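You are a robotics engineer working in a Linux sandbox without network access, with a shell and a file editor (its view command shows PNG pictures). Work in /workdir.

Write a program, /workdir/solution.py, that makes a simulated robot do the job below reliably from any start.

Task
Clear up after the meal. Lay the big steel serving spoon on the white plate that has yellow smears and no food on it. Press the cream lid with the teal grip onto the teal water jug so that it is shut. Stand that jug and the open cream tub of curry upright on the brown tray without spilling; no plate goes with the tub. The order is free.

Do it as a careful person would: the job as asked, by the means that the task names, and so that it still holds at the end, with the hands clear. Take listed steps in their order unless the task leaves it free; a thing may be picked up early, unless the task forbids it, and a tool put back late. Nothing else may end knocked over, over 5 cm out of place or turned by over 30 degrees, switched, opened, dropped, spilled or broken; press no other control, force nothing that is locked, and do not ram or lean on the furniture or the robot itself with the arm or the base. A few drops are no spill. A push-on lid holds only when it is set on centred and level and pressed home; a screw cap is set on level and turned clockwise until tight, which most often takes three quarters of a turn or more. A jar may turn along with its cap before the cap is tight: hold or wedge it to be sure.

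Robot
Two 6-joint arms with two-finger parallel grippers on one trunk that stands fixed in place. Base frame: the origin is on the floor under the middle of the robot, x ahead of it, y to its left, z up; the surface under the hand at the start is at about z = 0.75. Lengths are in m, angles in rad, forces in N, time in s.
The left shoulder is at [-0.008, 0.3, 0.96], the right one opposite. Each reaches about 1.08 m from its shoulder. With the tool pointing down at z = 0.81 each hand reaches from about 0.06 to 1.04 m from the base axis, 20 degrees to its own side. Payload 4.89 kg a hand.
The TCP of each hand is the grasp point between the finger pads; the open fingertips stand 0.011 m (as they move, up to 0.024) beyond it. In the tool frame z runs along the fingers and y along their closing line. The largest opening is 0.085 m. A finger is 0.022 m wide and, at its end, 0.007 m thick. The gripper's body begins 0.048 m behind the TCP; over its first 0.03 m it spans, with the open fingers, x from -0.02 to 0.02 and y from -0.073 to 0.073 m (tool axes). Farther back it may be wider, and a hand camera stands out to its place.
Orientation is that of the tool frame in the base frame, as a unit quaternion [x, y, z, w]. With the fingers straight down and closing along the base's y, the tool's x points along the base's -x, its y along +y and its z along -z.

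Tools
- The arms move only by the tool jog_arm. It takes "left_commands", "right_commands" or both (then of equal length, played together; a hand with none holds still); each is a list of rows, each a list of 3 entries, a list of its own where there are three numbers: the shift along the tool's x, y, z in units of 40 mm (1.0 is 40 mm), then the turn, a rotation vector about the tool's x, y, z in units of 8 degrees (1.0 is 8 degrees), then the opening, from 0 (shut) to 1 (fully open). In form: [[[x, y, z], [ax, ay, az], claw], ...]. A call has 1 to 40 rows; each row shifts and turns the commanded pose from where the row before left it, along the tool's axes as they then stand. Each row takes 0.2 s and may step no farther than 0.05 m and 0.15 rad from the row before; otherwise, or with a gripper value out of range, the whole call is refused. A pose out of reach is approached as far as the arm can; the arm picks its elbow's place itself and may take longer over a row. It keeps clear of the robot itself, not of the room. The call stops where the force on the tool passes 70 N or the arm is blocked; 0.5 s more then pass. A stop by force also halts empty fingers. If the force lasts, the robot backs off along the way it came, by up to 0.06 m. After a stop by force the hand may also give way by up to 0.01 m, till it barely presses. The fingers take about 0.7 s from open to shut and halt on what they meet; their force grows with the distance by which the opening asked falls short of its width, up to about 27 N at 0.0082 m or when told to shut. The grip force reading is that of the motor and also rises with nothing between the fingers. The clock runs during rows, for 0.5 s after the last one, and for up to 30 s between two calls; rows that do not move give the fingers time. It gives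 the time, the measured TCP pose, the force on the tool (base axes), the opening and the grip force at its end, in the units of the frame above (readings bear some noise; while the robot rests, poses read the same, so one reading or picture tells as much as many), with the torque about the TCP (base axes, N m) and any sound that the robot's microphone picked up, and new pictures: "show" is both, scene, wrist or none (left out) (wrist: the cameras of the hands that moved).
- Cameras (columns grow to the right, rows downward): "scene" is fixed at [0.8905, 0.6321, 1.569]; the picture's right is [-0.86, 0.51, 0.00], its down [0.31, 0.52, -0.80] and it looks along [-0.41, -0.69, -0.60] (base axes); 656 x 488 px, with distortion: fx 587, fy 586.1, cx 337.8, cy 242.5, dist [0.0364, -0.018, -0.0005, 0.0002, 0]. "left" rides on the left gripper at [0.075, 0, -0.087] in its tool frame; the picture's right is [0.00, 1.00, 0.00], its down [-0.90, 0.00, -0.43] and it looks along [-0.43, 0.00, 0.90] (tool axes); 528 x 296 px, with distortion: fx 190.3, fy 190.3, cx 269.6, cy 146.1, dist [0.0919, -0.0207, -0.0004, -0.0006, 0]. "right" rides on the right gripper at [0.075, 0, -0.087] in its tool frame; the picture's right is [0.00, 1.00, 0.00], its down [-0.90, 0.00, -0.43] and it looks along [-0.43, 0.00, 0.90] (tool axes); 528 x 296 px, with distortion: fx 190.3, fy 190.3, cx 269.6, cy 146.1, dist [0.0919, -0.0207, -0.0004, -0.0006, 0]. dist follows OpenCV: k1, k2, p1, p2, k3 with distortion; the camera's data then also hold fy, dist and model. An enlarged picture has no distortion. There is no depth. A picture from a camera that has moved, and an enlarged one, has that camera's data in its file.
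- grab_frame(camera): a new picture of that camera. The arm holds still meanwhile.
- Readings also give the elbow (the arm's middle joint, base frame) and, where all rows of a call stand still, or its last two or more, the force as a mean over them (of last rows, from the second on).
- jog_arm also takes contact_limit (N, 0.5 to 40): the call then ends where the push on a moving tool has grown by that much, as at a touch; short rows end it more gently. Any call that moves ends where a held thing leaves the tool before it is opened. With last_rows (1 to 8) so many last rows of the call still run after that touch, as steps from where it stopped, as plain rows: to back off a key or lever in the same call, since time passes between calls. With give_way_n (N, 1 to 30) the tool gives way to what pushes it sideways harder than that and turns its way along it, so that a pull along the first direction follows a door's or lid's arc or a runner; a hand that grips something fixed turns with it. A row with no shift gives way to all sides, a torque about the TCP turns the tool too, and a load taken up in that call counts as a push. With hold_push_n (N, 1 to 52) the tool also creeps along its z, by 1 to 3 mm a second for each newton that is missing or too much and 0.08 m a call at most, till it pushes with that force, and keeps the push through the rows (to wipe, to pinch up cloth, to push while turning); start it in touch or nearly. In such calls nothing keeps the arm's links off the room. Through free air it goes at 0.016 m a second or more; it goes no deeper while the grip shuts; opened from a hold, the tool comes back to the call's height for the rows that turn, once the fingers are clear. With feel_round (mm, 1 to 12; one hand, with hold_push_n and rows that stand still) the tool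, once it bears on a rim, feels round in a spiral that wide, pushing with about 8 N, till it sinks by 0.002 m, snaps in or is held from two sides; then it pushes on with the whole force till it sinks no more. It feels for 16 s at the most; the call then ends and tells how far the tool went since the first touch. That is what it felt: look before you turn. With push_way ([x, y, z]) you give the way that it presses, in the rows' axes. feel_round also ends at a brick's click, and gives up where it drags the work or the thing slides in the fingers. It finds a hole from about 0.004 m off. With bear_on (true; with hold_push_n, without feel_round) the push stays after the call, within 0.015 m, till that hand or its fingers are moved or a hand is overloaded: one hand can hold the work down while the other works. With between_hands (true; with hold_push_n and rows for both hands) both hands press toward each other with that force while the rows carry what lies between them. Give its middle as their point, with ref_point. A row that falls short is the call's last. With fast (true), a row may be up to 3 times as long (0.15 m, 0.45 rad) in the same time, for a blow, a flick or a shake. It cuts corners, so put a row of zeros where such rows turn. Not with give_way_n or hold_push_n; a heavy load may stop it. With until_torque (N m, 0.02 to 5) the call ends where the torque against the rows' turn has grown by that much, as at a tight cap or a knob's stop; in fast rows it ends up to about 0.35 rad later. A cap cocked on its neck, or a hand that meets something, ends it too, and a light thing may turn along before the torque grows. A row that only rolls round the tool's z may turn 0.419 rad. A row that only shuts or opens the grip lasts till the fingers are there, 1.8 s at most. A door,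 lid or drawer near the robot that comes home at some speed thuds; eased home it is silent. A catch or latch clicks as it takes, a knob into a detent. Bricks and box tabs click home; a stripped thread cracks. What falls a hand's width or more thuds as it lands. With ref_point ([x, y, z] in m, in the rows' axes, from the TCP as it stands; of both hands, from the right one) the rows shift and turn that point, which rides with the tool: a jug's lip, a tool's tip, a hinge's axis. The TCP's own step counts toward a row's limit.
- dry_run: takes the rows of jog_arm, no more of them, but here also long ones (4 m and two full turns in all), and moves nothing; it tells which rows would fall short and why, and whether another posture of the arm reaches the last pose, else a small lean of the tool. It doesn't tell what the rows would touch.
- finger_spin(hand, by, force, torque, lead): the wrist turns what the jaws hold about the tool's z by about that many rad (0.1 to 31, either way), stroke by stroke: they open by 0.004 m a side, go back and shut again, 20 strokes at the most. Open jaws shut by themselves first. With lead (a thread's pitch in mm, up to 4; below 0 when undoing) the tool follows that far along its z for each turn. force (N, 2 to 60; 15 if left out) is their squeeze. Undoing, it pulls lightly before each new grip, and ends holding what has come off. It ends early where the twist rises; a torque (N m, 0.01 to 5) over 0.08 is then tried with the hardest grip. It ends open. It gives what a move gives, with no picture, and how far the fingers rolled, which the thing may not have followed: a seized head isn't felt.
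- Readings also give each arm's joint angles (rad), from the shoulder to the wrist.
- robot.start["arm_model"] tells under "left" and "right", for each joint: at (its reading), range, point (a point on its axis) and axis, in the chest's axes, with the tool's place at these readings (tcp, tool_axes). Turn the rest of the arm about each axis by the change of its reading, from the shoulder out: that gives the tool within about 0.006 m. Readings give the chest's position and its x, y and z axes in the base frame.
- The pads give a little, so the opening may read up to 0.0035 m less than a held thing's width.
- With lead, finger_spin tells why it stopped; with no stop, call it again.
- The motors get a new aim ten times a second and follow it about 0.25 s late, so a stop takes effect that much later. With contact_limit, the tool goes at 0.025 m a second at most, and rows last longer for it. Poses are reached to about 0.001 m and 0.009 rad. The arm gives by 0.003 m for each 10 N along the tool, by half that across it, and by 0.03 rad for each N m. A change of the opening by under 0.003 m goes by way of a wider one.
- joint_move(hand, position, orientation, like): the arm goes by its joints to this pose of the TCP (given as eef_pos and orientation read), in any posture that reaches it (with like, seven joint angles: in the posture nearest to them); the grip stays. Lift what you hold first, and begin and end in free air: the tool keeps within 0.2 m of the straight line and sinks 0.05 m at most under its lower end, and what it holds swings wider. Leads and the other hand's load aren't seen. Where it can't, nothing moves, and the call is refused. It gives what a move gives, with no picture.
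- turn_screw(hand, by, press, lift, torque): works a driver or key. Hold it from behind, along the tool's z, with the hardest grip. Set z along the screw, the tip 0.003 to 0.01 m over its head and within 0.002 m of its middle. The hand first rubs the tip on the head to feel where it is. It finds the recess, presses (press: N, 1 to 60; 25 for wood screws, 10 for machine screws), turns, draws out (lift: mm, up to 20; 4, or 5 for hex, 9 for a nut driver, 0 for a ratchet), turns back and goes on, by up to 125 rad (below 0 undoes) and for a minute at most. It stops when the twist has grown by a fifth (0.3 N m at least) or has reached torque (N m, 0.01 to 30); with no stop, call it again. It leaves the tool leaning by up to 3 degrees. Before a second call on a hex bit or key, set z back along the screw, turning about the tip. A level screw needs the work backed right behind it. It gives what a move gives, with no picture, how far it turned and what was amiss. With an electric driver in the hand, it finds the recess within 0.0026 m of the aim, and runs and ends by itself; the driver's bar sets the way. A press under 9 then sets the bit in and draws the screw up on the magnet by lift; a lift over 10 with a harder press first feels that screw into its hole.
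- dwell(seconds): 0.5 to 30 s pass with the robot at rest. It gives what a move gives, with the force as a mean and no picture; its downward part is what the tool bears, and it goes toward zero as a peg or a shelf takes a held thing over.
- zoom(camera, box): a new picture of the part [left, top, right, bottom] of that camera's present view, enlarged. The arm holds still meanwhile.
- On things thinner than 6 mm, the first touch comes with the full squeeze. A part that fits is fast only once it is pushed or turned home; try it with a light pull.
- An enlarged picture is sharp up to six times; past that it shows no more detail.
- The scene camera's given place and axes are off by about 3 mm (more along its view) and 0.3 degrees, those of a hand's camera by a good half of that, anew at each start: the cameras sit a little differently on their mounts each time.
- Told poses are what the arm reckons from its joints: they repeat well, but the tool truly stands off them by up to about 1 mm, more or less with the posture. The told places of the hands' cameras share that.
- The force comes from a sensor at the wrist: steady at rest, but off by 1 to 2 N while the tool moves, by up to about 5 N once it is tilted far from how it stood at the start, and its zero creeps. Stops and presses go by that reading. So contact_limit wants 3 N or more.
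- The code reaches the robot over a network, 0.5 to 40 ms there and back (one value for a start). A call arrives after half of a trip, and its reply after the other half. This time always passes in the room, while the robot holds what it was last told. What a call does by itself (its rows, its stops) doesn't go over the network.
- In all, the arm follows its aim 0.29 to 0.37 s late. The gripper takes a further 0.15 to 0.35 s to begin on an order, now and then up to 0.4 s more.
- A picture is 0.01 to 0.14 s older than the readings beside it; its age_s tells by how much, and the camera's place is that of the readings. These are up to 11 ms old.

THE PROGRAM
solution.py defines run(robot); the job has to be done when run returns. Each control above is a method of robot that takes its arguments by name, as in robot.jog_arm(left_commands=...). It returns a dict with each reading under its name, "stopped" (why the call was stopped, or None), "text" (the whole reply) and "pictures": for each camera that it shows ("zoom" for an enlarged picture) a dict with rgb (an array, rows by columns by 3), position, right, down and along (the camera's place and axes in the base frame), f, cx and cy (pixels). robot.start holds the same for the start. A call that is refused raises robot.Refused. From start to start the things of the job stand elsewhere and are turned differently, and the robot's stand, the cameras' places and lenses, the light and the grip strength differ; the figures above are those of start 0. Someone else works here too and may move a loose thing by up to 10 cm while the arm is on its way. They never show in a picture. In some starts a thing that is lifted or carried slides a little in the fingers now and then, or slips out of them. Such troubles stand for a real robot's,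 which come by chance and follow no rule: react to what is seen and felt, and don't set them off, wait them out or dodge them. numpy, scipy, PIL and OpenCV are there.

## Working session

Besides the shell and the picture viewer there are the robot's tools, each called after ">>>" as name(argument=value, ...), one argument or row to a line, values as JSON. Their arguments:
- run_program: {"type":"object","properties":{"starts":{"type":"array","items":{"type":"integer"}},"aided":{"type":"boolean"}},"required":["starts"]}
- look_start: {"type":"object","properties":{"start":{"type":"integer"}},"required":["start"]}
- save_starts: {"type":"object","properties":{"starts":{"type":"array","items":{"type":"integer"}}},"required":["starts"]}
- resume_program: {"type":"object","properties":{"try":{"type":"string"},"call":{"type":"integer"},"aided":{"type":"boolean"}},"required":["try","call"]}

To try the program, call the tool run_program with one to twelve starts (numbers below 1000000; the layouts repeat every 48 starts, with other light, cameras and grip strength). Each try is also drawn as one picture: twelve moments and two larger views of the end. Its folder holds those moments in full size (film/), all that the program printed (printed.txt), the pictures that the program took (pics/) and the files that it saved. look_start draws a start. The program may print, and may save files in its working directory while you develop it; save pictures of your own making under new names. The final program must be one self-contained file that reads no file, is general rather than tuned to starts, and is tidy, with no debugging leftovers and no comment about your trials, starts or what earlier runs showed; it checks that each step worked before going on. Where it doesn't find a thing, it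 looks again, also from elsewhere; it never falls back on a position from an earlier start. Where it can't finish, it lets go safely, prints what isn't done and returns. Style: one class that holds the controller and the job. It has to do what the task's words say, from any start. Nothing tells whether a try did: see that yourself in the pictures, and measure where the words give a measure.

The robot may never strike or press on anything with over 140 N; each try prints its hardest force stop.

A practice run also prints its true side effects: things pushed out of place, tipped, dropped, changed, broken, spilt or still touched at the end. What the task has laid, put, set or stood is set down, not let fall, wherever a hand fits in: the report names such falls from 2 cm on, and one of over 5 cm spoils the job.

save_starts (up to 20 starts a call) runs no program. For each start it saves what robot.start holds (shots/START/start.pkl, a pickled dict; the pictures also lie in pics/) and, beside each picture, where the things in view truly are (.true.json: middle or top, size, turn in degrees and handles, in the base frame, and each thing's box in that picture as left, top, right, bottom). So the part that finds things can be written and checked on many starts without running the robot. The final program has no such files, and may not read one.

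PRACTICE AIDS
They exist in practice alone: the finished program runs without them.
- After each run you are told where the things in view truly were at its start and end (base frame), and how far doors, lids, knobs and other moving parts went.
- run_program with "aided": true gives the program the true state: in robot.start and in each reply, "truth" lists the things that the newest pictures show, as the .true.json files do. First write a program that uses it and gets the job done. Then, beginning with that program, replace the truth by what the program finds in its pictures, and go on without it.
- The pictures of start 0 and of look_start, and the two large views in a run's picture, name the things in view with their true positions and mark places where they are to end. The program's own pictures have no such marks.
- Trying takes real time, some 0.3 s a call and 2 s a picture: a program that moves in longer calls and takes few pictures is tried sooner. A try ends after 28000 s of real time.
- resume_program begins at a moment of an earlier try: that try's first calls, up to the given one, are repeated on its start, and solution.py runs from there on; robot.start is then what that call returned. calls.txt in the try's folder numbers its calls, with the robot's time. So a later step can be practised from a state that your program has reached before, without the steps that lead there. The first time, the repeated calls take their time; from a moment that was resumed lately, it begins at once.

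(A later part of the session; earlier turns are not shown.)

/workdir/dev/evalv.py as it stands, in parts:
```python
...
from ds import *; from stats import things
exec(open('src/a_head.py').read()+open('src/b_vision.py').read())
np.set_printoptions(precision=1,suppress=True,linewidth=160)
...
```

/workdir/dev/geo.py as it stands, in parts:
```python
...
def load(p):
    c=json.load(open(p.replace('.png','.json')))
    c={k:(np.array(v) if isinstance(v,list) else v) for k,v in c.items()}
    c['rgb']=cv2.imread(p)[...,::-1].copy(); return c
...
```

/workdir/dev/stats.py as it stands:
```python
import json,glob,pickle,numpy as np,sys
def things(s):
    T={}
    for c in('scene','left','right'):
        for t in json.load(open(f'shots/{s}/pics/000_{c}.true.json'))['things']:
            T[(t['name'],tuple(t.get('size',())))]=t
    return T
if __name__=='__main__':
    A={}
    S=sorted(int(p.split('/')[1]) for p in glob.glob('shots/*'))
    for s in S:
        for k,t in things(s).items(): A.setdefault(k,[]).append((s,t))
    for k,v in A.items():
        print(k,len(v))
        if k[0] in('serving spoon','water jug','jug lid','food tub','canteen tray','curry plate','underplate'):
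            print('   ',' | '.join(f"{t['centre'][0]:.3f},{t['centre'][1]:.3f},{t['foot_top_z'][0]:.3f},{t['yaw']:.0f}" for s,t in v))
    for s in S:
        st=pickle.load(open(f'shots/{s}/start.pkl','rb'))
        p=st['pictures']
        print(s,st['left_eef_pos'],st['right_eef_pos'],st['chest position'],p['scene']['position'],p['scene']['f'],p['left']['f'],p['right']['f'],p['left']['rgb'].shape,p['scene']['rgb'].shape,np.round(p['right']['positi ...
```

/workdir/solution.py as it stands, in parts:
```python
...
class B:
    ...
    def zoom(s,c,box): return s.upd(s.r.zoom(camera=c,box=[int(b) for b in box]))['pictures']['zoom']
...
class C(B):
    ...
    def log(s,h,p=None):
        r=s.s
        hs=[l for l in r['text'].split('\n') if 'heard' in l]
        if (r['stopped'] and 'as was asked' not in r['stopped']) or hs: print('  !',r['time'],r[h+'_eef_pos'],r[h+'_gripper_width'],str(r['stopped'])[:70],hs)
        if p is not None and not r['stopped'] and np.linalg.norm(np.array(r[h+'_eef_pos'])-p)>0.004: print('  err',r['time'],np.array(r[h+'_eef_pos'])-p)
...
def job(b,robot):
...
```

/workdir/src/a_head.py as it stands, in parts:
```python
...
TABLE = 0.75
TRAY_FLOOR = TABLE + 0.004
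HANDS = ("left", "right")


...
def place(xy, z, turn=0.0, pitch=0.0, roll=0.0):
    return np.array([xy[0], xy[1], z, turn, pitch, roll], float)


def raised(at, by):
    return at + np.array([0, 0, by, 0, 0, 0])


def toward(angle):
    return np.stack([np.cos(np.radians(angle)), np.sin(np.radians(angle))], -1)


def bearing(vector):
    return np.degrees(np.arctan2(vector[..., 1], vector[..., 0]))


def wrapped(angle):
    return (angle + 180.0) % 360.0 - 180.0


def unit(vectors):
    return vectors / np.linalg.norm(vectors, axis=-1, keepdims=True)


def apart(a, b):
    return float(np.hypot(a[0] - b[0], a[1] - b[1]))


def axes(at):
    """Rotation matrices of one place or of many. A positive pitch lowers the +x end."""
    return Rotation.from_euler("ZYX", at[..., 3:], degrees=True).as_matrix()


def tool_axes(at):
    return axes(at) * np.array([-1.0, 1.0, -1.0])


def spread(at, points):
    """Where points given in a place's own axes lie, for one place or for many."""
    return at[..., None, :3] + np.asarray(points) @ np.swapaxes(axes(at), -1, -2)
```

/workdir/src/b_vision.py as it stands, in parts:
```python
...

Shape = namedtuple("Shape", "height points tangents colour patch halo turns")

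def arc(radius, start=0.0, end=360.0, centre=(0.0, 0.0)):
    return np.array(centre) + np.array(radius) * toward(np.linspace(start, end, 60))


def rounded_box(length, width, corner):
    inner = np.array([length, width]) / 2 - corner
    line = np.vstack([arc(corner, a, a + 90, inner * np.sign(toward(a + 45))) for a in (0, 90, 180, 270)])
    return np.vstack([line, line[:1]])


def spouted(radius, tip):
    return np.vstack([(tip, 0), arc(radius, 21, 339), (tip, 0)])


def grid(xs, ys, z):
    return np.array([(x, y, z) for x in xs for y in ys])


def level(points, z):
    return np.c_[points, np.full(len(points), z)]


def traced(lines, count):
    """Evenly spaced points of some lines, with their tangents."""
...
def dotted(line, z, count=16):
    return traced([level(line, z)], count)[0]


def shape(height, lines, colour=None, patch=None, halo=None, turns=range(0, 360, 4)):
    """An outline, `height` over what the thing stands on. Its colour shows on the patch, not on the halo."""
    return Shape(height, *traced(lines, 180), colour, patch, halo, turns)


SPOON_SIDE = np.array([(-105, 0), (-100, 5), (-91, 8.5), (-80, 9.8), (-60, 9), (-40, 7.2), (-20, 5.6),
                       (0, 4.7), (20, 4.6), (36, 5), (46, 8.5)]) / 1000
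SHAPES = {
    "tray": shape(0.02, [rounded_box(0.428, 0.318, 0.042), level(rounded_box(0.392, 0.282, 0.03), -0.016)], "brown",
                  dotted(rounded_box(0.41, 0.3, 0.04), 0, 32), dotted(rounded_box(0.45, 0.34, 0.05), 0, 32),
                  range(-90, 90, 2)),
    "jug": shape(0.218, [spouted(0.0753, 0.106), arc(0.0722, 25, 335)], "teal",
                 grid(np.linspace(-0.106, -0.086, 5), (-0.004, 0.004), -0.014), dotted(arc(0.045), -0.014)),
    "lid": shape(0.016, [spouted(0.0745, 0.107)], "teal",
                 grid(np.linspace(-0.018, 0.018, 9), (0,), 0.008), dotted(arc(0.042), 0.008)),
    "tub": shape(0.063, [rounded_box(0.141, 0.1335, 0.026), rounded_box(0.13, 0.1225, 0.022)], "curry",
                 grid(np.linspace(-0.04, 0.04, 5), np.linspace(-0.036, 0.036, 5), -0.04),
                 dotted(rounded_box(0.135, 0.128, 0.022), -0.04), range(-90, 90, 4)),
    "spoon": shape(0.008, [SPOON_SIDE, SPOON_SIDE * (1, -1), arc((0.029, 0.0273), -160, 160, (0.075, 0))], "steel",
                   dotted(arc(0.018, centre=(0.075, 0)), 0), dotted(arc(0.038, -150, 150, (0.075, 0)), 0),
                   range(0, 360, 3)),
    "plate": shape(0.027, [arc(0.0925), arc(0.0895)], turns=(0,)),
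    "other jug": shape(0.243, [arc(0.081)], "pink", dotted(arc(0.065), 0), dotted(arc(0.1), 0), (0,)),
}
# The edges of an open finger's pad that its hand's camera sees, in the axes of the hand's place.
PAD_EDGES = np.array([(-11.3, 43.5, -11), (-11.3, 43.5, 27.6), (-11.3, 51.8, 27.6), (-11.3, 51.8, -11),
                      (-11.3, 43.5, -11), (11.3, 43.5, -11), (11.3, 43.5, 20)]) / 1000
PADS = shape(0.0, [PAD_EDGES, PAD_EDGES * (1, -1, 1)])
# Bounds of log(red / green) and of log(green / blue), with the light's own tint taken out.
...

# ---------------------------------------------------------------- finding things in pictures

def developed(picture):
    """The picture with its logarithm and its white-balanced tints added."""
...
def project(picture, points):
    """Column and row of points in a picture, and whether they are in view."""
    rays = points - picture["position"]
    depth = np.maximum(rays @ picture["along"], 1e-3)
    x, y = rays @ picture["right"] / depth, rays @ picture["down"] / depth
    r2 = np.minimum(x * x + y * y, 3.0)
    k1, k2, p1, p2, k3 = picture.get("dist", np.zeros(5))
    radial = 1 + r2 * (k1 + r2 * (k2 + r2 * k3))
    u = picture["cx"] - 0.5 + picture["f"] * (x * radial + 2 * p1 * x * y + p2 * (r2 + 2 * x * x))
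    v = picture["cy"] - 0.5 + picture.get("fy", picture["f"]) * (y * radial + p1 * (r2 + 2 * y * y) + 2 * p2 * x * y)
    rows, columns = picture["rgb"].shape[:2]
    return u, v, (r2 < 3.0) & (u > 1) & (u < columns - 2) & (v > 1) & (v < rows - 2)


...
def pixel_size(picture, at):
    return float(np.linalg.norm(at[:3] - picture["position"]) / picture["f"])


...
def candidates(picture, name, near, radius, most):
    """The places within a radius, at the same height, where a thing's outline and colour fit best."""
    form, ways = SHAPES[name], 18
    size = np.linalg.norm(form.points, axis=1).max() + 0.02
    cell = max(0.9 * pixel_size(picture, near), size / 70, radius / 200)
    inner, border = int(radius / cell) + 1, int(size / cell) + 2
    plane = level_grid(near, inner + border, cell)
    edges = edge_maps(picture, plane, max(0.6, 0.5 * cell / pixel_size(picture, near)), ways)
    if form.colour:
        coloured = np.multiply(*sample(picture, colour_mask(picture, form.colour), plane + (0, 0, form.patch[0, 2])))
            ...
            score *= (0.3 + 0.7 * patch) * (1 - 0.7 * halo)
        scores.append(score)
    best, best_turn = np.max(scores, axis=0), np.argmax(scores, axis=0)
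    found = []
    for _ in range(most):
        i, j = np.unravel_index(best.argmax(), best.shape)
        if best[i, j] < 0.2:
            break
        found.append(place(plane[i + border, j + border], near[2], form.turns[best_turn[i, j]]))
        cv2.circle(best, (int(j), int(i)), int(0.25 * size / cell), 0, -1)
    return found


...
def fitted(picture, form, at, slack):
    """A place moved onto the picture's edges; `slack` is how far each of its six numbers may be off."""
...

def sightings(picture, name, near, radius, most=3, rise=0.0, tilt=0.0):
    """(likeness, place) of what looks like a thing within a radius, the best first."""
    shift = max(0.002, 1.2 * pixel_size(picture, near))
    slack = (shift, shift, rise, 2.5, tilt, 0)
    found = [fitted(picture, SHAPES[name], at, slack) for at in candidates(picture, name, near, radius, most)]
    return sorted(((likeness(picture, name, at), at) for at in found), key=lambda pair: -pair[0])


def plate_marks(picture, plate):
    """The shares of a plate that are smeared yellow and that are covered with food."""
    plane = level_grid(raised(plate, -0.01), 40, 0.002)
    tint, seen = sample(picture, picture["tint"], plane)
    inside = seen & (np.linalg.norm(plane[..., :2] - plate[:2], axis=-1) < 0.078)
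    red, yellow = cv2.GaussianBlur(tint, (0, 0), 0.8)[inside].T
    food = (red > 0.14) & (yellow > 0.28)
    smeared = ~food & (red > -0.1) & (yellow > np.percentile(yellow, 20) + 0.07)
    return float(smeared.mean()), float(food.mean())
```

View /workdir/view/a.png

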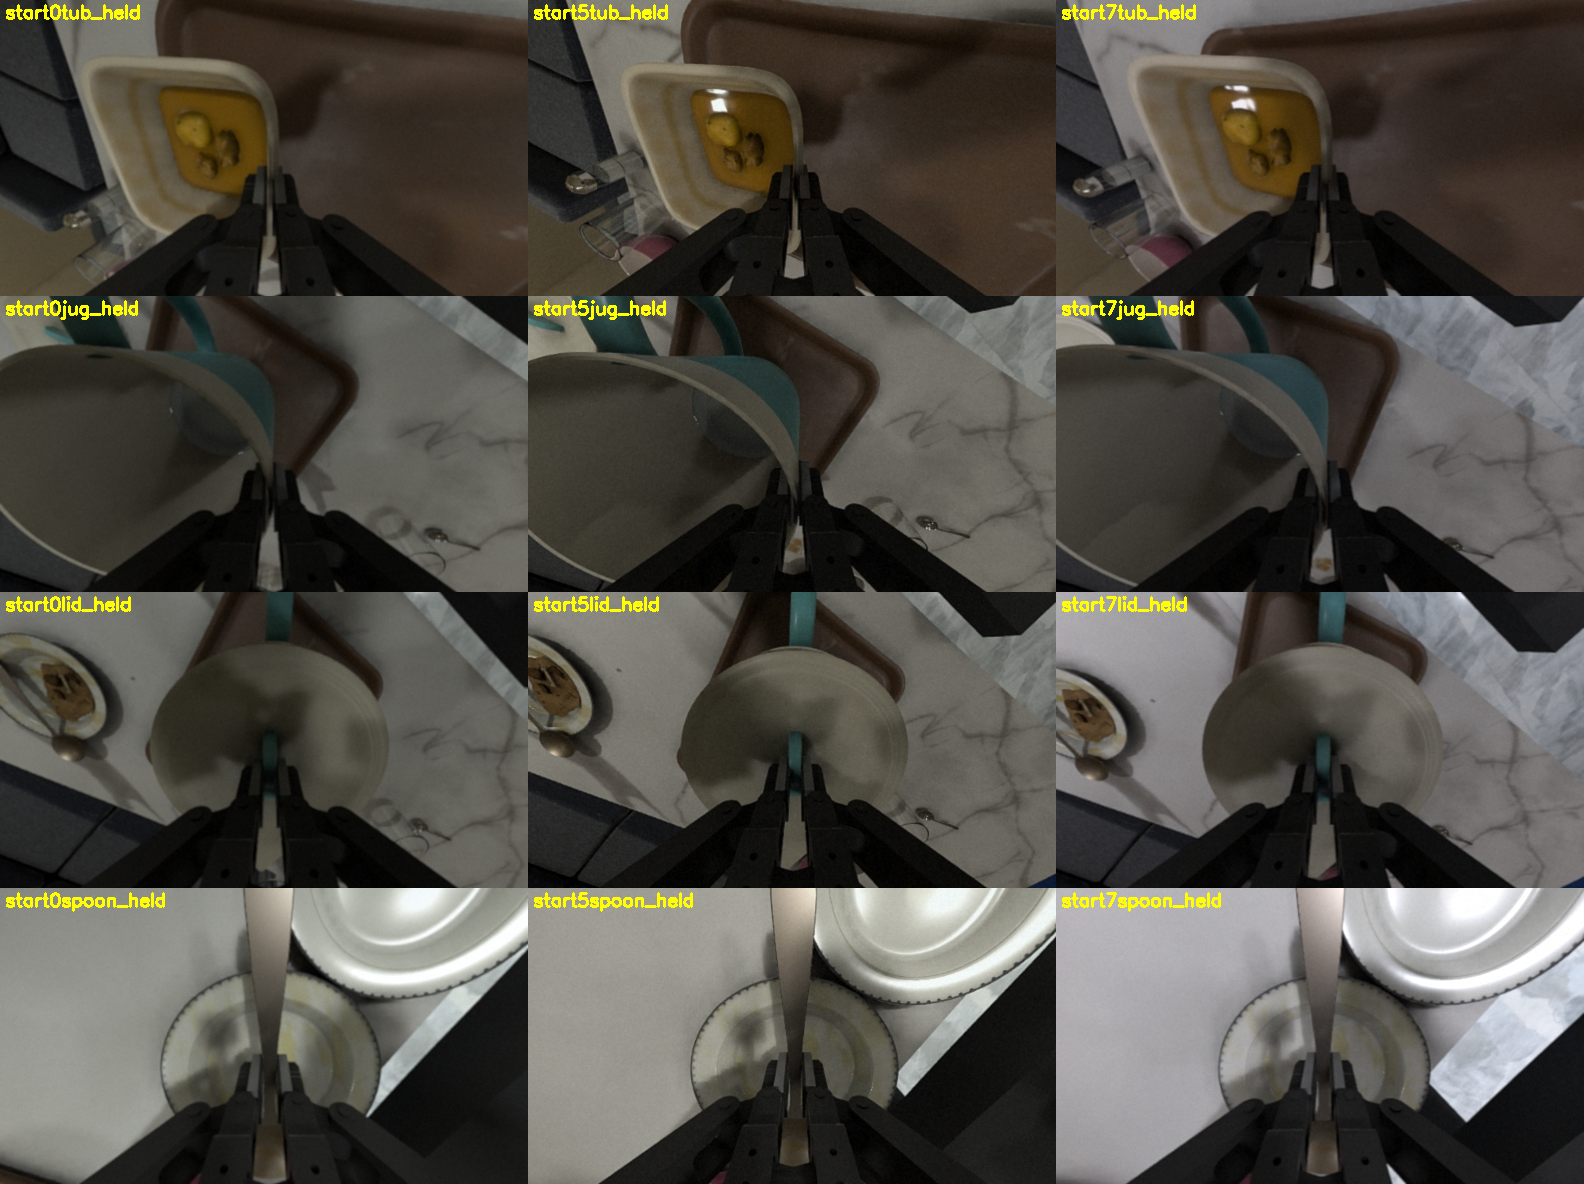

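```bash
cd /workdir && cp solution.py dev/old_aided.py && cp src/b_vision.py dev/b_vision_v1.py && python3 - <<'E'
s=open('src/a_head.py').read()
s=s.replace('''TRAY_FLOOR = TABLE + 0.004
HANDS = ("left", "right")
''','''SIDES = {"left": 1, "right": -1}
''')
s=s.rstrip()+'''


def joined(at, offset):
    """Where a place given in another place's own axes lies. Either may be many."""
    position = at[..., :3] + (axes(at) @ offset[..., :3, None])[..., 0]
    return np.concatenate([position, angles(axes(at) @ axes(offset))], -1)


def inverse(at):
    return np.r_[-at[:3] @ axes(at), angles(axes(at).T)]


def backed(at, by):
    """A hand's place drawn back along its fingers."""
    return joined(at, place((0, 0), by))


'''
s=s.replace('''def tool_axes(at):
    return axes(at) * np.array([-1.0, 1.0, -1.0])
''','''def angles(matrix):
    return Rotation.from_matrix(matrix).as_euler("ZYX", degrees=True)
''')
s=s.replace('SIDES = {"left": 1, "right": -1}\n','SIDES = {"left": 1, "right": -1}\nTOOL_FLIP = np.array([-1.0, 1.0, -1.0])  # between the axes of a hand\'s place and those of its tool frame\n')
open('src/a_head.py','w').write(s)

s=open('src/b_vision.py').read()
s=s.replace('"height points tangents colour patch halo turns"','"heights points tangents colour patch halo turns tilt"')
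s=s.replace('''def shape(height, lines, colour=None, patch=None, halo=None, turns=range(0, 360, 4)):
    """An outline, `height` over what the thing stands on. Its colour shows on the patch, not on the halo."""
    return Shape(height, *traced(lines, 180), colour, patch, halo, turns)''','''def shape(heights, lines, colour=None, patch=None, halo=None, turns=range(0, 360, 4), tilt=0.0):
    """An outline and the heights over the table at which to seek it. Its colour is on the patch, not on the halo."""
    return Shape(heights, *traced(lines, 180), colour, patch, halo, turns, tilt)''')
a=s.index('SHAPES = {'); b=s.index('# The edges of an open')
s=s[:a]+'''SHAPES = {
    "tray": shape([0.02], [rounded_box(0.428, 0.318, 0.042), level(rounded_box(0.392, 0.282, 0.03), -0.016)],
                  "brown", dotted(rounded_box(0.41, 0.3, 0.04), 0, 32), dotted(rounded_box(0.45, 0.34, 0.05), 0, 32),
                  range(-90, 90, 2)),
    "jug": shape([0.22], [spouted(0.0753, 0.106), arc(0.0722, 25, 335)],
                 "teal", grid(np.linspace(-0.106, -0.086, 5), (-0.004, 0.004), -0.014), dotted(arc(0.045), -0.014)),
    "lid": shape([0.016, 0.034, 0.226], [spouted(0.0745, 0.107)],
                 "teal", grid(np.linspace(-0.018, 0.018, 9), (0,), 0.008), dotted(arc(0.042), 0.008)),
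    "tub": shape([0.067], [rounded_box(0.141, 0.1335, 0.026), rounded_box(0.13, 0.1225, 0.022)],
                 "curry", grid(np.linspace(-0.04, 0.04, 5), np.linspace(-0.036, 0.036, 5), -0.04),
                 dotted(rounded_box(0.135, 0.128, 0.022), -0.04), range(-90, 90, 4)),
    "spoon": shape([0.036, 0.023, 0.01],
                   [SPOON_SIDE, SPOON_SIDE * (1, -1), arc((0.029, 0.0273), -160, 160, (0.075, 0))],
                   "steel", dotted(arc(0.018, centre=(0.075, 0)), 0), dotted(arc(0.038, -150, 150, (0.075, 0)), 0),
                   range(0, 360, 3), tilt=3.0),
    "plate": shape([0.027], [arc(0.0925), arc(0.0895)], turns=[0]),
    "other jug": shape([0.243], [arc(0.081)], "pink", dotted(arc(0.065), 0), dotted(arc(0.1), 0), [0]),
}
'''+s[b:]
s=s.replace("PADS = shape(0.0,","PADS = shape([],")
s=s.replace('''    """The places within a radius, at the same height, where a thing's outline and colour fit best."""''','''    """(score, place) where a thing's outline and colour fit best, within a radius and at the same height."""''')
s=s.replace("found.append(place(plane[i + border, j + border], near[2], form.turns[best_turn[i, j]]))","found.append((best[i, j], place(plane[i + border, j + border], near[2], form.turns[best_turn[i, j]])))")
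a=s.index('def sightings('); b=s.index('def plate_marks')
s=s[:a]+'''def ranked(pairs):
    return sorted(pairs, key=lambda pair: -pair[0])


def sightings(picture, name, near, radius, most):
    """(likeness, place) of what looks like a thing within a radius, the best first."""
    form = SHAPES[name]
    rough = [pair for height in form.heights
             for pair in candidates(picture, name, place(near, TABLE + height), radius, most)]
    found = []
    for _, at in ranked(rough)[:most]:
        shift = max(0.002, 1.2 * pixel_size(picture, at))
        at = fitted(picture, form, at, (shift, shift, 0.002, 2.5, form.tilt, 0))
        found.append((likeness(picture, name, at), at))
    return ranked(found)


'''+s[b:]
open('src/b_vision.py','w').write(s.rstrip()+'\n\n\n')
E
cat > src/c_plan.py <<'E'
# ---------------------------------------------------------------- grips, room for the arm, routes

# Grips are hand places in the thing's axes, spots are the thing's places in the axes of what it goes onto.
Chore = namedtuple("Chore", "words onto grips spots opening widths touch open_vessel")
Plan = namedtuple("Plan", "cost name hand grip spot")


def wall_grips(walls, z, slant):
    """Pinches of a vessel's wall, given by direction and distance, with the camera on either side."""
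    return [place(distance * toward(way), z, way + 90 * side, 0, slant * side)
            for way, distance in walls for side in (-1, 1)]


def tray_spots(z):
    return np.array([place((x, y), z, turn) for x in (-0.1, 0.1) for y in (-0.035, 0, 0.035)
                     for turn in range(0, 360, 15)])


CHORES = {
    "tub": Chore("stand the curry tub on the tray", "tray",
                 wall_grips([(0, 0.0615), (90, 0.057), (180, 0.0615), (270, 0.057)], -0.002, 19), tray_spots(0.047),
                 opening=0.4, widths=(0.001, 0.009), touch=4, open_vessel=True),
    "jug": Chore("stand the jug on the tray", "tray",
                 wall_grips([(way, 0.073) for way in (60, 90, 120, 240, 270, 300)], -0.013, 2), tray_spots(0.202),
                 opening=0.5, widths=(0.001, 0.012), touch=9, open_vessel=True),
    "lid": Chore("press the lid onto the jug", "jug",
                 [place((0, 0), 0.015, turn) for turn in (4, 184)], np.array([place((0, 0), 0.004)]),
                 opening=0.4, widths=(0.004, 0.013), touch=4, open_vessel=False),
    "spoon": Chore("lay the serving spoon on the smeared plate", "plate",
                   [place((0.01, 0), 0.008, turn) for turn in (0, 180)],
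                   np.array([place(-0.036 * toward(turn), -0.002, turn, 7) for turn in range(135, 226, 15)]),
                   opening=0.33, widths=(0.004, 0.016), touch=3, open_vessel=False),
}
HOVER = 0.15  # how far a hand stands back from a grip to look at the thing
LIFT = 0.046  # clears plates and the tray's rim
# Things as upright cylinders (x, y, radius), with their foot and top measured from the outline.
BULKS = {
    "tub": ([(0, 0, 0.086)], -0.063, 0.0),
    "jug": ([(0, 0, 0.077), (-0.1, 0, 0.027), (0.085, 0, 0.023)], -0.218, 0.0),
    "lid": ([(0, 0, 0.076), (0.085, 0, 0.023)], -0.016, 0.014),
    "spoon": ([(-0.085, 0, 0.02), (-0.03, 0, 0.02), (0.075, 0, 0.03)], -0.016, 0.005),
    "other jug": ([(0, 0, 0.09)], -0.243, 0.02),
}
HAND_BULK = np.array([(0, 0, -0.024, 0.03), (0, 0.04, 0.02, 0.035), (0, -0.04, 0.02, 0.035), (-0.075, 0, 0.06, 0.04)])


def cylinders(name, at, top):
    """Rows (x, y, z, radius) of a thing at a place, with the z of their top or of their foot."""
    circles, *ends = BULKS[name]
    circles = np.array(circles)
    return np.c_[spread(at, level(circles[:, :2], ends[top])), circles[:, 2]]


def arm_pose(hand, places):
    """The way the arm points, points along its wrist and forearm, and the reach to spare outward and inward."""
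    side, link, offset = SIDES[hand], 0.408, 0.134
    base, up = np.array([0.06, 0.42 * side, 0.96]), axes(places)[..., 2]
    wrist = places[..., :3] + 0.242 * up
    out = np.linalg.norm((wrist - base)[..., :2], axis=-1)
    way = bearing(wrist - base) + side * np.degrees(np.arcsin(np.minimum(offset / out, 1)))
    across = toward(way + 90) @ np.eye(2, 3)
    knuckle = wrist - 0.1 * unit(np.cross(across, up))
    forearm = knuckle + side * offset * across
    span = np.linalg.norm(forearm - base, axis=-1)
    bend = np.sqrt(np.maximum(link ** 2 - span ** 2 / 4, 0))[..., None]
    elbow = (base + forearm) / 2 + bend * np.cross(unit(forearm - base), across)
    points = [wrist, knuckle] + [forearm + share * (elbow - forearm) for share in (0, 0.25, 0.5, 0.75, 1)]
    return way, np.stack(points, -2), np.stack([2 * link - 0.015 - span, out - 0.2], -1)


def unwound(hand, places):
    """The same places, their turns counted so that the wrist passes no end stop between any two."""
    way, places = arm_pose(hand, places)[0], places.copy()
    places[..., 3] = way + wrapped(places[..., 3] - way)
    return places


def crowding(hand, places, obstacles, bulk=HAND_BULK):
    """A cost for each place: near 0 with room to spare, 1 at an obstacle or at the end of the arm's range."""
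    way, links, reach = arm_pose(hand, places)
    roll = (170 - np.abs(wrapped(places[..., 3] - way))) / 500
    feet = np.concatenate([spread(places, bulk[:, :3]), links - (0, 0, 0.05)], -2)[..., None, :]
    radii = np.r_[bulk[:, 3], np.full(links.shape[-2], 0.06)][:, None]
    beside = np.linalg.norm(feet[..., :2] - obstacles[:, :2], axis=-1) - radii - obstacles[:, 3]
    gaps = np.maximum(beside, feet[..., 2] - obstacles[:, 2]).min(-1, initial=1.0)
    return np.exp(-np.concatenate([gaps, reach, roll[..., None]], -1) / 0.01).sum(-1)


def route(hand, start, goal, obstacles, bulk=HAND_BULK, low=False):
    """The cost and the places of the best of many curves that bend aside and, unless `low`, upward."""
    ends = unwound(hand, np.array([start, goal]))
    aside = toward(bearing(goal - start) + 90)
    t = np.linspace(0, 1, 31)[:, None]
    weights = np.hstack([(1 - t) ** 3, t ** 3, 3 * t * (1 - t) ** 2, 3 * t ** 2 * (1 - t)])
    curves = []
    for bend, rise in itertools.product(np.linspace(-0.25, 0.25, 11), [0] if low else [0, 0.06, 0.12, 0.2, 0.3]):
        pulls = ends + place(bend * aside, 0)
        pulls[:, 2] = ends[:, 2].max() + rise
        curves.append(weights @ np.vstack([ends, pulls]))
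    curves = np.array(curves)
    tight = crowding(hand, curves, obstacles, bulk)
    lengths = np.linalg.norm(np.diff(curves[..., :3], axis=1), axis=-1).sum(-1)
    costs = tight.max(-1) - tight[:, 0] + np.minimum(tight, 1).mean(-1) + 0.2 * lengths
    return costs.min(), curves[costs.argmin()]


def jog_rows(path, step, claw):
    """Rows for jog_arm that follow a path by so many m each at the most, and turn at a pace to match."""
    changes = np.diff(path, axis=0)
    efforts = np.maximum(np.linalg.norm(changes[:, :3], axis=1) / step,
                         np.linalg.norm(changes[:, 3:], axis=1) / min(7.0, 220 * step))
    marks = np.r_[0, np.cumsum(efforts + 1e-9)]
    even = np.linspace(0, marks[-1], int(np.ceil(marks[-1])) + 1)
    places = np.transpose([np.interp(even, marks, column) for column in path.T])
    tools = axes(places) * TOOL_FLIP
    return [[(shift @ a / 0.04).tolist(), (Rotation.from_matrix(a.T @ b).as_rotvec(degrees=True) / 8).tolist(), claw]
            for shift, a, b in zip(np.diff(places[:, :3], axis=0), tools, tools[1:])]


E
cat > src/d_job.py <<'E'
# ---------------------------------------------------------------- the controller and the job

# Where a hand waits, out of the other's way and with the table in view.
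POSTS = {hand: place((0.36, 0.62 * side), 1.3, -62 * side, -25) for hand, side in SIDES.items()}
LOOKOUTS = [("right", place((0.5, -0.12), 1.25, 0, 15)), ("right", place((0.58, -0.25), 1.22, 90, 12)),
            ("left", place((0.55, 0.15), 1.25, 0, 15)), ("left", place((0.45, 0.0), 1.2, -90, 5))]
SURE = 0.6  # the likeness from which a thing counts as seen
TOO_TIGHT = 5.0  # the crowding from which a move is not tried


class Setback(Exception):
    """A step did not work out."""


class ClearUp:
    """One hand works at a time while the other waits at its post and watches."""

    def __init__(self, robot):
        self.robot = robot
        self.state = robot.start
        self.hand = "left"
        self.claws = dict.fromkeys(SIDES, 1.0)
        self.camera_errors = {hand: [] for hand in SIDES}
        self.things = {}
        self.underplate = None
        self.load = None  # the plan of the thing in the fingers
        self.snapped = False

    # ------------------------------------------------------------ moving

    def here(self, hand=None):
        hand = hand or self.hand
        tool = Rotation.from_quat(self.state[f"{hand}_orientation"]).as_matrix()
        return np.r_[self.state[f"{hand}_eef_pos"], angles(tool * TOOL_FLIP)]

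    def width(self):
        return self.state[f"{self.hand}_gripper_width"]

    def jog(self, rows, **options):
        """Plays rows with the working hand and tells whether they ended at a touch."""
        for first in range(0, len(rows), 40):
            self.state = self.robot.jog_arm(**{f"{self.hand}_commands": rows[first:first + 40]}, **options)
            stopped = self.state["stopped"] or ""
            if self.load and ("left the tool" in stopped or self.width() < CHORES[self.load.name].widths[0] / 2):
                lost, self.load = self.load, None
                self.things[lost.name] = joined(self.here(), inverse(lost.grip))
                raise Setback(f"the {lost.name} slipped out of the fingers")
            if "as was asked" in stopped:
                return True
            if stopped:
                raise Setback(stopped)
        return False

    def hold_still(self, rows=1, **options):
        self.jog([[[0, 0, 0], [0, 0, 0], self.claws[self.hand]]] * rows, **options)

    def set_claw(self, opening):
        self.claws[self.hand] = opening
        self.hold_still()

    def move(self, goal, step=0.03, **options):
        """Goes straight toward a place and tells whether it ended at a touch."""
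        path = unwound(self.hand, np.array([self.here(), goal]))
        return self.jog(jog_rows(path, step, self.claws[self.hand]), **options)

    def arrive(self, goal):
        """Makes up what a move fell short by."""
        if np.linalg.norm((self.here() - goal)[:3]) > 0.0015:
            self.move(goal, 0.01)
        if np.linalg.norm((self.here() - goal)[:3]) > 0.01:
            raise Setback("the hand did not get to its place")

    def obstacles(self, but=None):
        return np.vstack([np.empty((0, 4))] + [cylinders(name, at, top=True) for name, at in self.things.items()
                                               if name in BULKS and name != but])

    def laden(self, name, grip):
        """The obstacles and the hand's bulk while it holds a thing."""
        return self.obstacles(but=name), np.vstack([HAND_BULK, cylinders(name, inverse(grip), top=False)])

    def travel(self, goal):
        """Goes to a place round the things on the table; slowly and low with an open vessel."""
        gently = bool(self.load) and CHORES[self.load.name].open_vessel
        room = self.laden(self.load.name, self.load.grip) if self.load else [self.obstacles()]
        cost, path = route(self.hand, self.here(), goal, *room, low=gently)
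        if cost > TOO_TIGHT:
            raise Setback("the hand has no clear way")
        self.jog(jog_rows(path, 0.02 if gently else 0.04, self.claws[self.hand]))
        self.arrive(goal)

    def use(self, hand):
        if hand != self.hand:
            self.travel(POSTS[self.hand])
            self.hand = hand

    # ------------------------------------------------------------ looking

    def corrected(self, camera, picture):
        if self.camera_errors.get(camera):
            error = axes(self.here(camera)) @ np.median(self.camera_errors[camera], axis=0)
            return dict(picture, position=picture["position"] - error)
        return picture

    def frame(self, camera):
        """A whole picture. Open fingers in it tell how their camera truly sits on its mount."""
        picture = developed(self.robot.grab_frame(camera=camera)["pictures"][camera])
        if self.claws.get(camera) == 1.0:
            hand = self.here(camera)
            pads = fitted(picture, PADS, hand, (0.002, 0.002, 0.003, 0, 0, 0))
            self.camera_errors[camera].append((pads - hand)[:3] @ axes(hand))
        return self.corrected(camera, picture)

    def enlarged(self, camera, frame, name, at):
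        """An enlarged picture of a thing's place, or None if that is mostly out of view."""
        outline = SHAPES[name].points
        u, v, seen = project(frame, spread(at, outline + 0.025 * unit(outline)))
        if seen.mean() < 0.3:
            return None
        rows, columns = frame["rgb"].shape[:2]
        box = np.clip([u.min(), v.min(), u.max() + 1, v.max() + 1], 0, [columns, rows] * 2).astype(int).tolist()
        return self.corrected(camera, developed(self.robot.zoom(camera=camera, box=box)["pictures"]["zoom"]))

    def is_the_plate(self, picture, at):
        if "plate" in self.things and apart(at, self.things["plate"]) < 0.03:
            return True
        if self.underplate is not None and apart(at, self.underplate) < 0.06:
            return False
        smeared, food = plate_marks(picture, at)
        return smeared > 0.08 and food < 0.08

    def sight(self, camera, frame, name, near, radius, most=3):
        """The place of a thing within a radius, borne out by an enlarged picture, or None."""
        best, tried = (SURE, None), []
        for score, rough in sightings(frame, name, near, radius, most):
            if score < 0.3 or best[0] > 0.75:
                break
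            if any(apart(rough, other) < 0.025 for other in tried):
                continue
            tried.append(rough)
            picture = self.enlarged(camera, frame, name, rough)
            for found in sightings(picture, name, rough, 0.03, 2) if picture else []:
                if found[0] > best[0] and (name != "plate" or self.is_the_plate(picture, found[1])):
                    best = found
        return best[1]

    def search(self, names):
        """Looks over the whole table, from one lookout after another, until these things are found."""
        missing = list(names)
        for hand, lookout in LOOKOUTS:
            self.use(hand)
            self.travel(lookout)
            frame = self.frame(hand)
            for name in tuple(missing):
                at = self.sight(hand, frame, name, lookout, 0.6, most=12)
                if at is not None:
                    self.things[name] = at
                    missing.remove(name)
                if self.underplate is None:
                    self.underplate = self.things.get("tub")
            if not missing:
                return
        for name in missing:
            self.things.pop(name, None)

    def need(self, *names):
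        if not all(name in self.things for name in names):
            self.search([name for name in names if name not in self.things])
        for name in names:
            if name not in self.things:
                raise Setback(f"the {name} is nowhere to be seen")

    def look_at(self, name):
        """Finds a thing anew with the working hand, else from elsewhere. Tells whether it is where it was."""
        before = self.things[name]
        at = self.sight(self.hand, self.frame(self.hand), name, before, 0.13)
        if at is None:
            self.search([name])
            self.need(name)
            return False
        if name == "tub":  # it looks the same after half a turn
            at[3] = before[3] + wrapped(2 * (at[3] - before[3])) / 2
        self.things[name] = at
        return apart(at, before) < 0.02 and (name == "plate" or abs(wrapped(at[3] - before[3])) < 12)

    def has_moved(self, name):
        """Whether the first camera that sees a thing sees it away from its place, which is then renewed."""
        for camera in sorted(SIDES, key=lambda hand: hand != self.hand):
            at = self.sight(camera, self.frame(camera), name, self.things[name], 0.13)
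            if at is not None:
                if apart(at, self.things[name]) < 0.022:
                    return False
                self.things[name] = at
                return True
        return False

    # ------------------------------------------------------------ handling

    def plan(self, name, hands=SIDES):
        """The hand, the grip and the spot that leave the most room for a thing's whole way."""
        chore, plans = CHORES[name], []
        goals = joined(self.things[chore.onto], chore.spots)
        for hand, grip in itertools.product(hands, chore.grips):
            obstacles, bulk = self.laden(name, grip)
            ends = unwound(hand, joined(np.vstack([self.things[name], goals]), grip))
            costs = crowding(hand, ends, obstacles) + crowding(hand, backed(ends, HOVER), obstacles)
            costs += crowding(hand, raised(ends, LIFT), obstacles, bulk) + np.abs(ends[:, 3] - ends[0, 3]) / 2000
            for k in np.argsort(costs[1:])[:3]:
                way = route(hand, *raised(ends[[0, k + 1]], LIFT), obstacles, bulk, chore.open_vessel)[0]
                plans.append(Plan(costs[0] + way + costs[k + 1], name, hand, grip, chore.spots[k]))
        best = min(plans, key=lambda plan: plan.cost)
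        if best.cost > 2 * TOO_TIGHT:
            raise Setback(f"no hand has room to carry the {name}")
        return best

    def drop_place(self, plan):
        return joined(joined(self.things[CHORES[plan.name].onto], plan.spot), plan.grip)

    def inspect_goal(self, name):
        """Looks closely at what a thing goes onto, with the hand that is to carry it."""
        for _ in range(4):
            plan = self.plan(name)
            self.use(plan.hand)
            self.travel(backed(self.drop_place(plan), HOVER))
            if self.look_at(CHORES[name].onto):
                return
        raise Setback(f"the {CHORES[name].onto} is not seen clearly")

    def hover(self, name, hands):
        """Brings a hand over a thing until it sees it where it expected it."""
        for _ in range(4):
            plan = self.plan(name, hands)
            self.use(plan.hand)
            self.travel(backed(joined(self.things[name], plan.grip), HOVER))
            if self.look_at(name):
                return plan
        raise Setback(f"the {name} is not seen clearly")

    def take(self, plan):
        name, chore = plan.name, CHORES[plan.name]
        grip = joined(self.things[name], plan.grip)
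        self.claws[self.hand] = chore.opening
        self.move(backed(grip, 0.055))
        frame = self.frame(self.hand)
        close = fitted(frame, SHAPES[name], self.things[name], (0.001, 0.001, 0.002, 1, 0, 0))
        if likeness(frame, name, close) < 0.35:
            raise Setback(f"the {name} is no longer under the hand")
        if self.move(grip, 0.005, contact_limit=4):
            if self.here()[2] > grip[2] + 0.012:
                raise Setback(f"the fingers met something over the {name}")
            self.move(backed(self.here(), 0.002))
        self.set_claw(0.0)
        if not chore.widths[0] < self.width() < chore.widths[1]:
            raise Setback(f"the fingers did not get hold of the {name}")
        self.load = plan
        self.move(raised(self.here(), LIFT), 0.01)

    def carry(self):
        """Brings the load over its spot, and follows if that has been moved meanwhile."""
        onto = CHORES[self.load.name].onto
        for _ in range(3):
            self.travel(raised(self.drop_place(self.load), LIFT))
            if not self.has_moved(onto):
                return
            if onto == "jug":  # the lid needs its place from close by
                break
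        raise Setback(f"the {onto} has been moved")

    def lower(self, drop):
        """Lowers the load until it is borne and tells how far over the expected height that was."""
        if not self.move(raised(drop, -0.015), 0.0025, contact_limit=CHORES[self.load.name].touch):
            raise Setback(f"nothing bears the {self.load.name}")
        return self.here()[2] - drop[2]

    def press_lid(self):
        for force in (30, 45):
            self.hold_still(8, hold_push_n=force)
            if "snap" in self.state["text"]:
                self.snapped = True
                return
        raise Setback("the lid did not snap home")

    def release(self):
        """Opens the fingers and draws them out, to where their camera shows what they held."""
        if self.load:
            name, self.things[self.load.name] = self.load.name, joined(self.here(), inverse(self.load.grip))
            self.load = None
            self.set_claw(CHORES[name].opening)
        elif self.claws[self.hand] == 0.0:
            self.set_claw(0.35)
        if self.claws[self.hand] < 1.0:
            clear = backed(self.here(), HOVER)
            self.move(clear)
            self.set_claw(1.0)
            self.arrive(clear)

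    def put_back(self):
        """After a setback: sets the load down where it came from, else where it is, and frees the hand."""
        try:
            if self.load:
                home = joined(self.things[self.load.name], self.load.grip)
                floor = max(home[2], self.drop_place(self.load)[2])
                self.move(raised(self.here(), max(0.0, floor + LIFT - self.here()[2])), 0.01)
                self.travel(raised(home, LIFT))
                self.lower(home)
        except Setback:
            if self.load:
                self.move(raised(self.here(), TABLE - self.here()[2]), 0.004, contact_limit=CHORES[self.load.name].touch)
        self.release()

    # ------------------------------------------------------------ the job

    def in_place(self, name):
        onto = CHORES[name].onto
        if name not in self.things or onto not in self.things:
            return False
        x, y, z = joined(inverse(self.things[onto]), self.things[name])[:3]
        if onto == "tray":
            return abs(x) < 0.135 and abs(y) < 0.08
        return np.hypot(x, y) < 0.06 and abs(z) < 0.03

    def is_done(self, name):
        return self.in_place(name) and (name != "lid" or self.snapped)

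    def do(self, name):
        onto, hands = CHORES[name].onto, SIDES
        self.need(name, onto)
        if name == "jug" and self.in_place("lid"):
            raise Setback("the lid covers the jug's rim")
        if name == "lid":
            self.snapped = False
            if not self.is_done("jug"):
                raise Setback("the jug has to stand on the tray first")
            if not self.in_place("lid"):
                self.inspect_goal(name)
                hands = [self.hand]
        self.take(self.hover(name, hands))
        self.carry()
        if self.lower(self.drop_place(self.load)) > 0.03:
            raise Setback(f"something is in the way on the {onto}")
        if name == "lid":
            self.press_lid()
        self.release()
        self.look_at(name)
        if not self.is_done(name):
            raise Setback(f"the {name} did not stay on the {onto}")

    def attempt(self, step, *arguments):
        """Runs a step and tells whether it worked."""
        try:
            step(*arguments)
            return True
        except (Setback, self.robot.Refused) as trouble:
            print(f"Setback: {trouble}.")
            return False

    def review(self):
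        """Makes sure that everything is still where it was left."""
        self.use(LOOKOUTS[0][0])
        self.travel(LOOKOUTS[0][1])
        for name in ("tray", "tub", "lid", "plate", "spoon"):
            if name in self.things:
                self.has_moved(name)

    def work(self):
        self.attempt(self.search, ["tub", "other jug", "jug", "tray", "lid", "spoon", "plate"])
        for _ in range(2):
            for name in CHORES:
                for _ in range(4):
                    if self.is_done(name) or self.attempt(self.do, name):
                        break
                    self.attempt(self.put_back)
            self.attempt(self.review)
            if all(map(self.is_done, CHORES)):
                break
        self.attempt(self.travel, POSTS[self.hand])
        undone = [chore.words for name, chore in CHORES.items() if not self.is_done(name)]
        print("Not done: " + "; ".join(undone) + "." if undone else "All done.")


def run(robot):
    ClearUp(robot).work()
E
cat > dev/hook.py <<'E'


# ======== dev only ========
import pickle, time as _time
np.set_printoptions(precision=3,suppress=True,linewidth=200)
_LOG=[]; _DATA=[]; _T={}
def _log(*a): _LOG.append(' '.join(str(x) for x in a))
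def _true(name):
    n,s,off,h={'tray':('canteen tray',.43,0,.02),'jug':('water jug',.229,.009,.218),'lid':('jug lid',.182,-.0163,.016),'tub':('food tub',.136,0,.063),'spoon':('serving spoon',.208,0,0),'plate':('curry plate',.185,0,.027),'other jug':('jug lid',.162,0,0)}[name]
    for (a,b),t in _T.items():
        if a==n and abs(b-s)<.003:
            z=t['foot_top_z'][0]+h
            if name=='other jug': z=TABLE+.243
            if name=='spoon': z=t['centre'][2]+.007
            return place(np.array(t['centre'][:2])+off*toward(t['yaw']),z,t['yaw']+(180 if name=='spoon' else 0))
class _Robot:
    def __init__(s,r): s.r=r; s.start=r.start; s.Refused=r.Refused; s.job=None; s.upd(r.start)
    def upd(s,r):
        for t in r.get('truth') or []:
            k=(t['name'],t.get('size',[0])[0]); o=_T.get(k); _T[k]=t
            if o and 'piece' not in k[0] and 'scrap' not in k[0] and 'centre' in t and np.linalg.norm(np.array(t['centre'])-o['centre'])>.004:
                j=s.job
                if j.load and j.load.name in k[0] and k[1] not in(.241,.162):
                    _log('     held',(joined(inverse(j.here()),_true(j.load.name))-inverse(j.load.grip))[:4]*[1e3,1e3,1e3,1],'tilt',t.get('tilt'))
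                else: _log('     MOVED',k,o['centre'],o.get('yaw'),'->',t['centre'],t.get('yaw'),t.get('tilt'))
    def __getattr__(s,n):
        def f(**kw):
            r=getattr(s.r,n)(**kw)
            if n=='jog_arm':
                h=s.job.hand; s.job.state=r
                _log(f"  t={r['time']:.1f} {h[0]} n={len(kw[h+'_commands'])}",{k:v for k,v in kw.items() if 'comm' not in k} or '',np.round(s.job.here()[:3],4).tolist(),np.round(s.job.here()[3:],1).tolist(),'F',r[h+'_force'],'M',r[h+'_moment'],'w',r[h+'_gripper_width'],(r['stopped'] or '')[:60],*[l for l in r['text'].split('\n') if 'heard' in l])
            s.upd(r); return r
        return f
_sightings=sightings
def sightings(picture,name,near,radius,most):
    f=_sightings(picture,name,near,radius,most); t=_true(name)
    def d(p):
        if t is None: return str(np.round(p[:5],3).tolist())
        e=p-t; e[3]=0 if name in('plate','other jug') else wrapped(2*e[3])/2 if name in('tub','tray') else wrapped(e[3])
        return ('T'+str(np.round(e[:5]*[1e3,1e3,1e3,1,1],1).tolist())) if apart(p,t)<.02 else 'F'+str(np.round(p[:2],2).tolist())
    _log('    see',name,'zoom' if radius<.04 else f'r={radius}',*[f'{l:.2f}{d(p)}'.replace(' ','') for l,p in f[:3 if radius>.04 else 1]],np.array(plate_marks(picture,f[0][1])) if f and name=='plate' and radius<.04 else '')
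    _DATA.append((name,{k:v for k,v in picture.items() if k not in('light','tint')},near,radius,most,t))
    return f
_likeness=likeness
def likeness(picture,name,at):
    import sys
    l=_likeness(picture,name,at)
    if sys._getframe(1).f_code.co_name!='sightings':
        _log('    close',name,round(l,2)); _DATA.append((name,{k:v for k,v in picture.items() if k not in('light','tint')},at,0,0,_true(name)))
    return l
def _wrap(n):
    g=getattr(ClearUp,n)
    def f(s,*a,**k):
        if n!='plan': _log(n.upper(),*[x for x in a if isinstance(x,(str,list))])
        try: r=g(s,*a,**k)
        except Setback as e:
            if n=='do': _log('SETBACK',e)
            raise
        if n=='plan': _log('PLAN',r)
        elif r is not None and n in('lower','has_moved'): _log('  ->',n,r)
        return r
    setattr(ClearUp,n,f)
for _n in 'do plan search take carry lower press_lid release put_back review has_moved'.split():
    if hasattr(ClearUp,_n): _wrap(_n)
def run(robot):
    _LOG.clear(); _DATA.clear(); _T.clear()
    r=_Robot(robot); j=r.job=ClearUp(r)
    try: _main(j)
    finally:
        open('log.txt','w').write('\n'.join(_LOG)+'\n'); pickle.dump(_DATA,open('data.pkl','wb')); print('t',j.state['time'])
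def _main(j): j.work()
E
cat > dev/build.sh <<'E'
#!/bin/bash
cd /workdir; cat src/a_head.py src/b_vision.py src/c_plan.py src/d_job.py "$@" > solution.py && python3 -c "import solution" && wc -l solution.py
E
chmod +x dev/build.sh; dev/build.sh dev/hook.py
cat > dev/tplan.py <<'E'
import sys,pickle,time; sys.path.insert(0,'dev'); sys.path.insert(0,'.')
import solution as S, numpy as np
from stats import things
class R: pass
for s in range(20):
    r=R(); r.start=pickle.load(open(f'shots/{s}/start.pkl','rb')); j=S.ClearUp(r)
    S._T.clear(); S._T.update({(a,b if np.isscalar(b) else b[0]):t for (a,b),t in things(s).items()})
    j.things={n:S._true(n) for n in S.SHAPES if S._true(n) is not None}
    sh=j.things['tub'][:2]-[.749,-.345]
    j.things.setdefault('lid',S.place(np.array([.47,-.09])+sh,.766,-90)); j.things.setdefault('plate',S.place(np.array([.296,-.217])+sh,.777,0)); j.things['plate'][3]=0
    j.things.setdefault('jug',S.place(np.array([.468,-.31])+sh,.968,28)); j.things.setdefault('other jug',S.place(np.array([.551,-.47])+sh,.993,0))
    out=[];t0=time.time()
    for n in S.CHORES:
        p=j.plan(n); out.append(f'{n} {p.hand[0]} c={p.cost:.2f} g={S.bearing(p.grip):.0f}/{p.grip[3]:.0f} s={p.spot[0]:.2f},{p.spot[1]:.2f},{p.spot[3]:.0f}')
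        j.things[n]=S.joined(j.things[S.CHORES[n].onto],p.spot)
    print(s,j.things['tray'][:2],' | '.join(out),round(time.time()-t0,1))
E
python3 dev/tplan.py
```

```text
902 solution.pyTraceback (most recent call last):
  File "/workdir/dev/tplan.py", line 14, in <module>
    p=j.plan(n); out.append(f'{n} {p.hand[0]} c={p.cost:.2f} g={S.bearing(p.grip):.0f}/{p.grip[3]:.0f} s={p.spot[0]:.2f},{p.spot[1]:.2f},{p.spot[3]:.0f}')
  File "/workdir/solution.py", line 886, in f
    try: r=g(s,*a,**k)
           ~^^^^^^^^^^
  File "/workdir/solution.py", line 658, in plan
    way = route(hand, *raised(ends[[0, k + 1]], LIFT), obstacles, bulk, chore.open_vessel)[0]
          ~~~~~^^^^^^^^^^^^^^^^^^^^^^^^^^^^^^^^^^^^^^^^^^^^^^^^^^^^^^^^^^^^^^^^^^^^^^^^^^^
  File "/workdir/solution.py", line 432, in route
    tight = crowding(hand, curves, obstacles, bulk)
  File "/workdir/solution.py", line 411, in crowding
    way, links, reach = arm_pose(hand, places)
                        ~~~~~~~~^^^^^^^^^^^^^^
  File "/workdir/solution.py", line 388, in arm_pose
    base, up = np.array([0.06, 0.42 * side, 0.96]), axes(places)[..., 2]
                                                    ~~~~^^^^^^^^
  File "/workdir/solution.py", line 52, in axes
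    return Rotation.from_euler("ZYX", at[..., 3:], degrees=True).as_matrix()
           ~~~~~~~~~~~~~~~~~~~^^^^^^^^^^^^^^^^^^^^^^^^^^^^^^^^^^
  File "scipy/spatial/transform/_rotation.pyx", line 1428, in scipy.spatial.transform._rotation.Rotation.from_euler
  File "scipy/spatial/transform/_rotation.pyx", line 541, in scipy.spatial.transform._rotation._format_angles
ValueError: Expected `angles` to be at most 2-dimensional with width equal to number of axes specified, got (11, 31, 3) for shape
```

```bash
cd /workdir && python3 - <<'E'
s=open('src/a_head.py').read()
s=s.replace('''    return Rotation.from_euler("ZYX", at[..., 3:], degrees=True).as_matrix()
''','''    turns = Rotation.from_euler("ZYX", at[..., 3:].reshape(-1, 3), degrees=True)
    return turns.as_matrix().reshape(*at.shape[:-1], 3, 3)
''')
open('src/a_head.py','w').write(s)
E
dev/build.sh dev/hook.py; python3 dev/tplan.py
```

```text
903 solution.py
0 [0.514 0.174] tub r c=0.78 g=0/90 s=0.10,-0.04,135 | jug r c=0.60 g=60/-30 s=-0.10,0.04,300 | lid l c=2.36 g=0/184 s=0.00,0.00,0 | spoon r c=0.20 g=0/0 s=0.03,-0.03,135 0.7Traceback (most recent call last):
  File "/workdir/dev/tplan.py", line 7, in <module>
    S._T.clear(); S._T.update({(a,b if np.isscalar(b) else b[0]):t for (a,b),t in things(s).items()})
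                                                           ~^^^
IndexError: tuple index out of range
```

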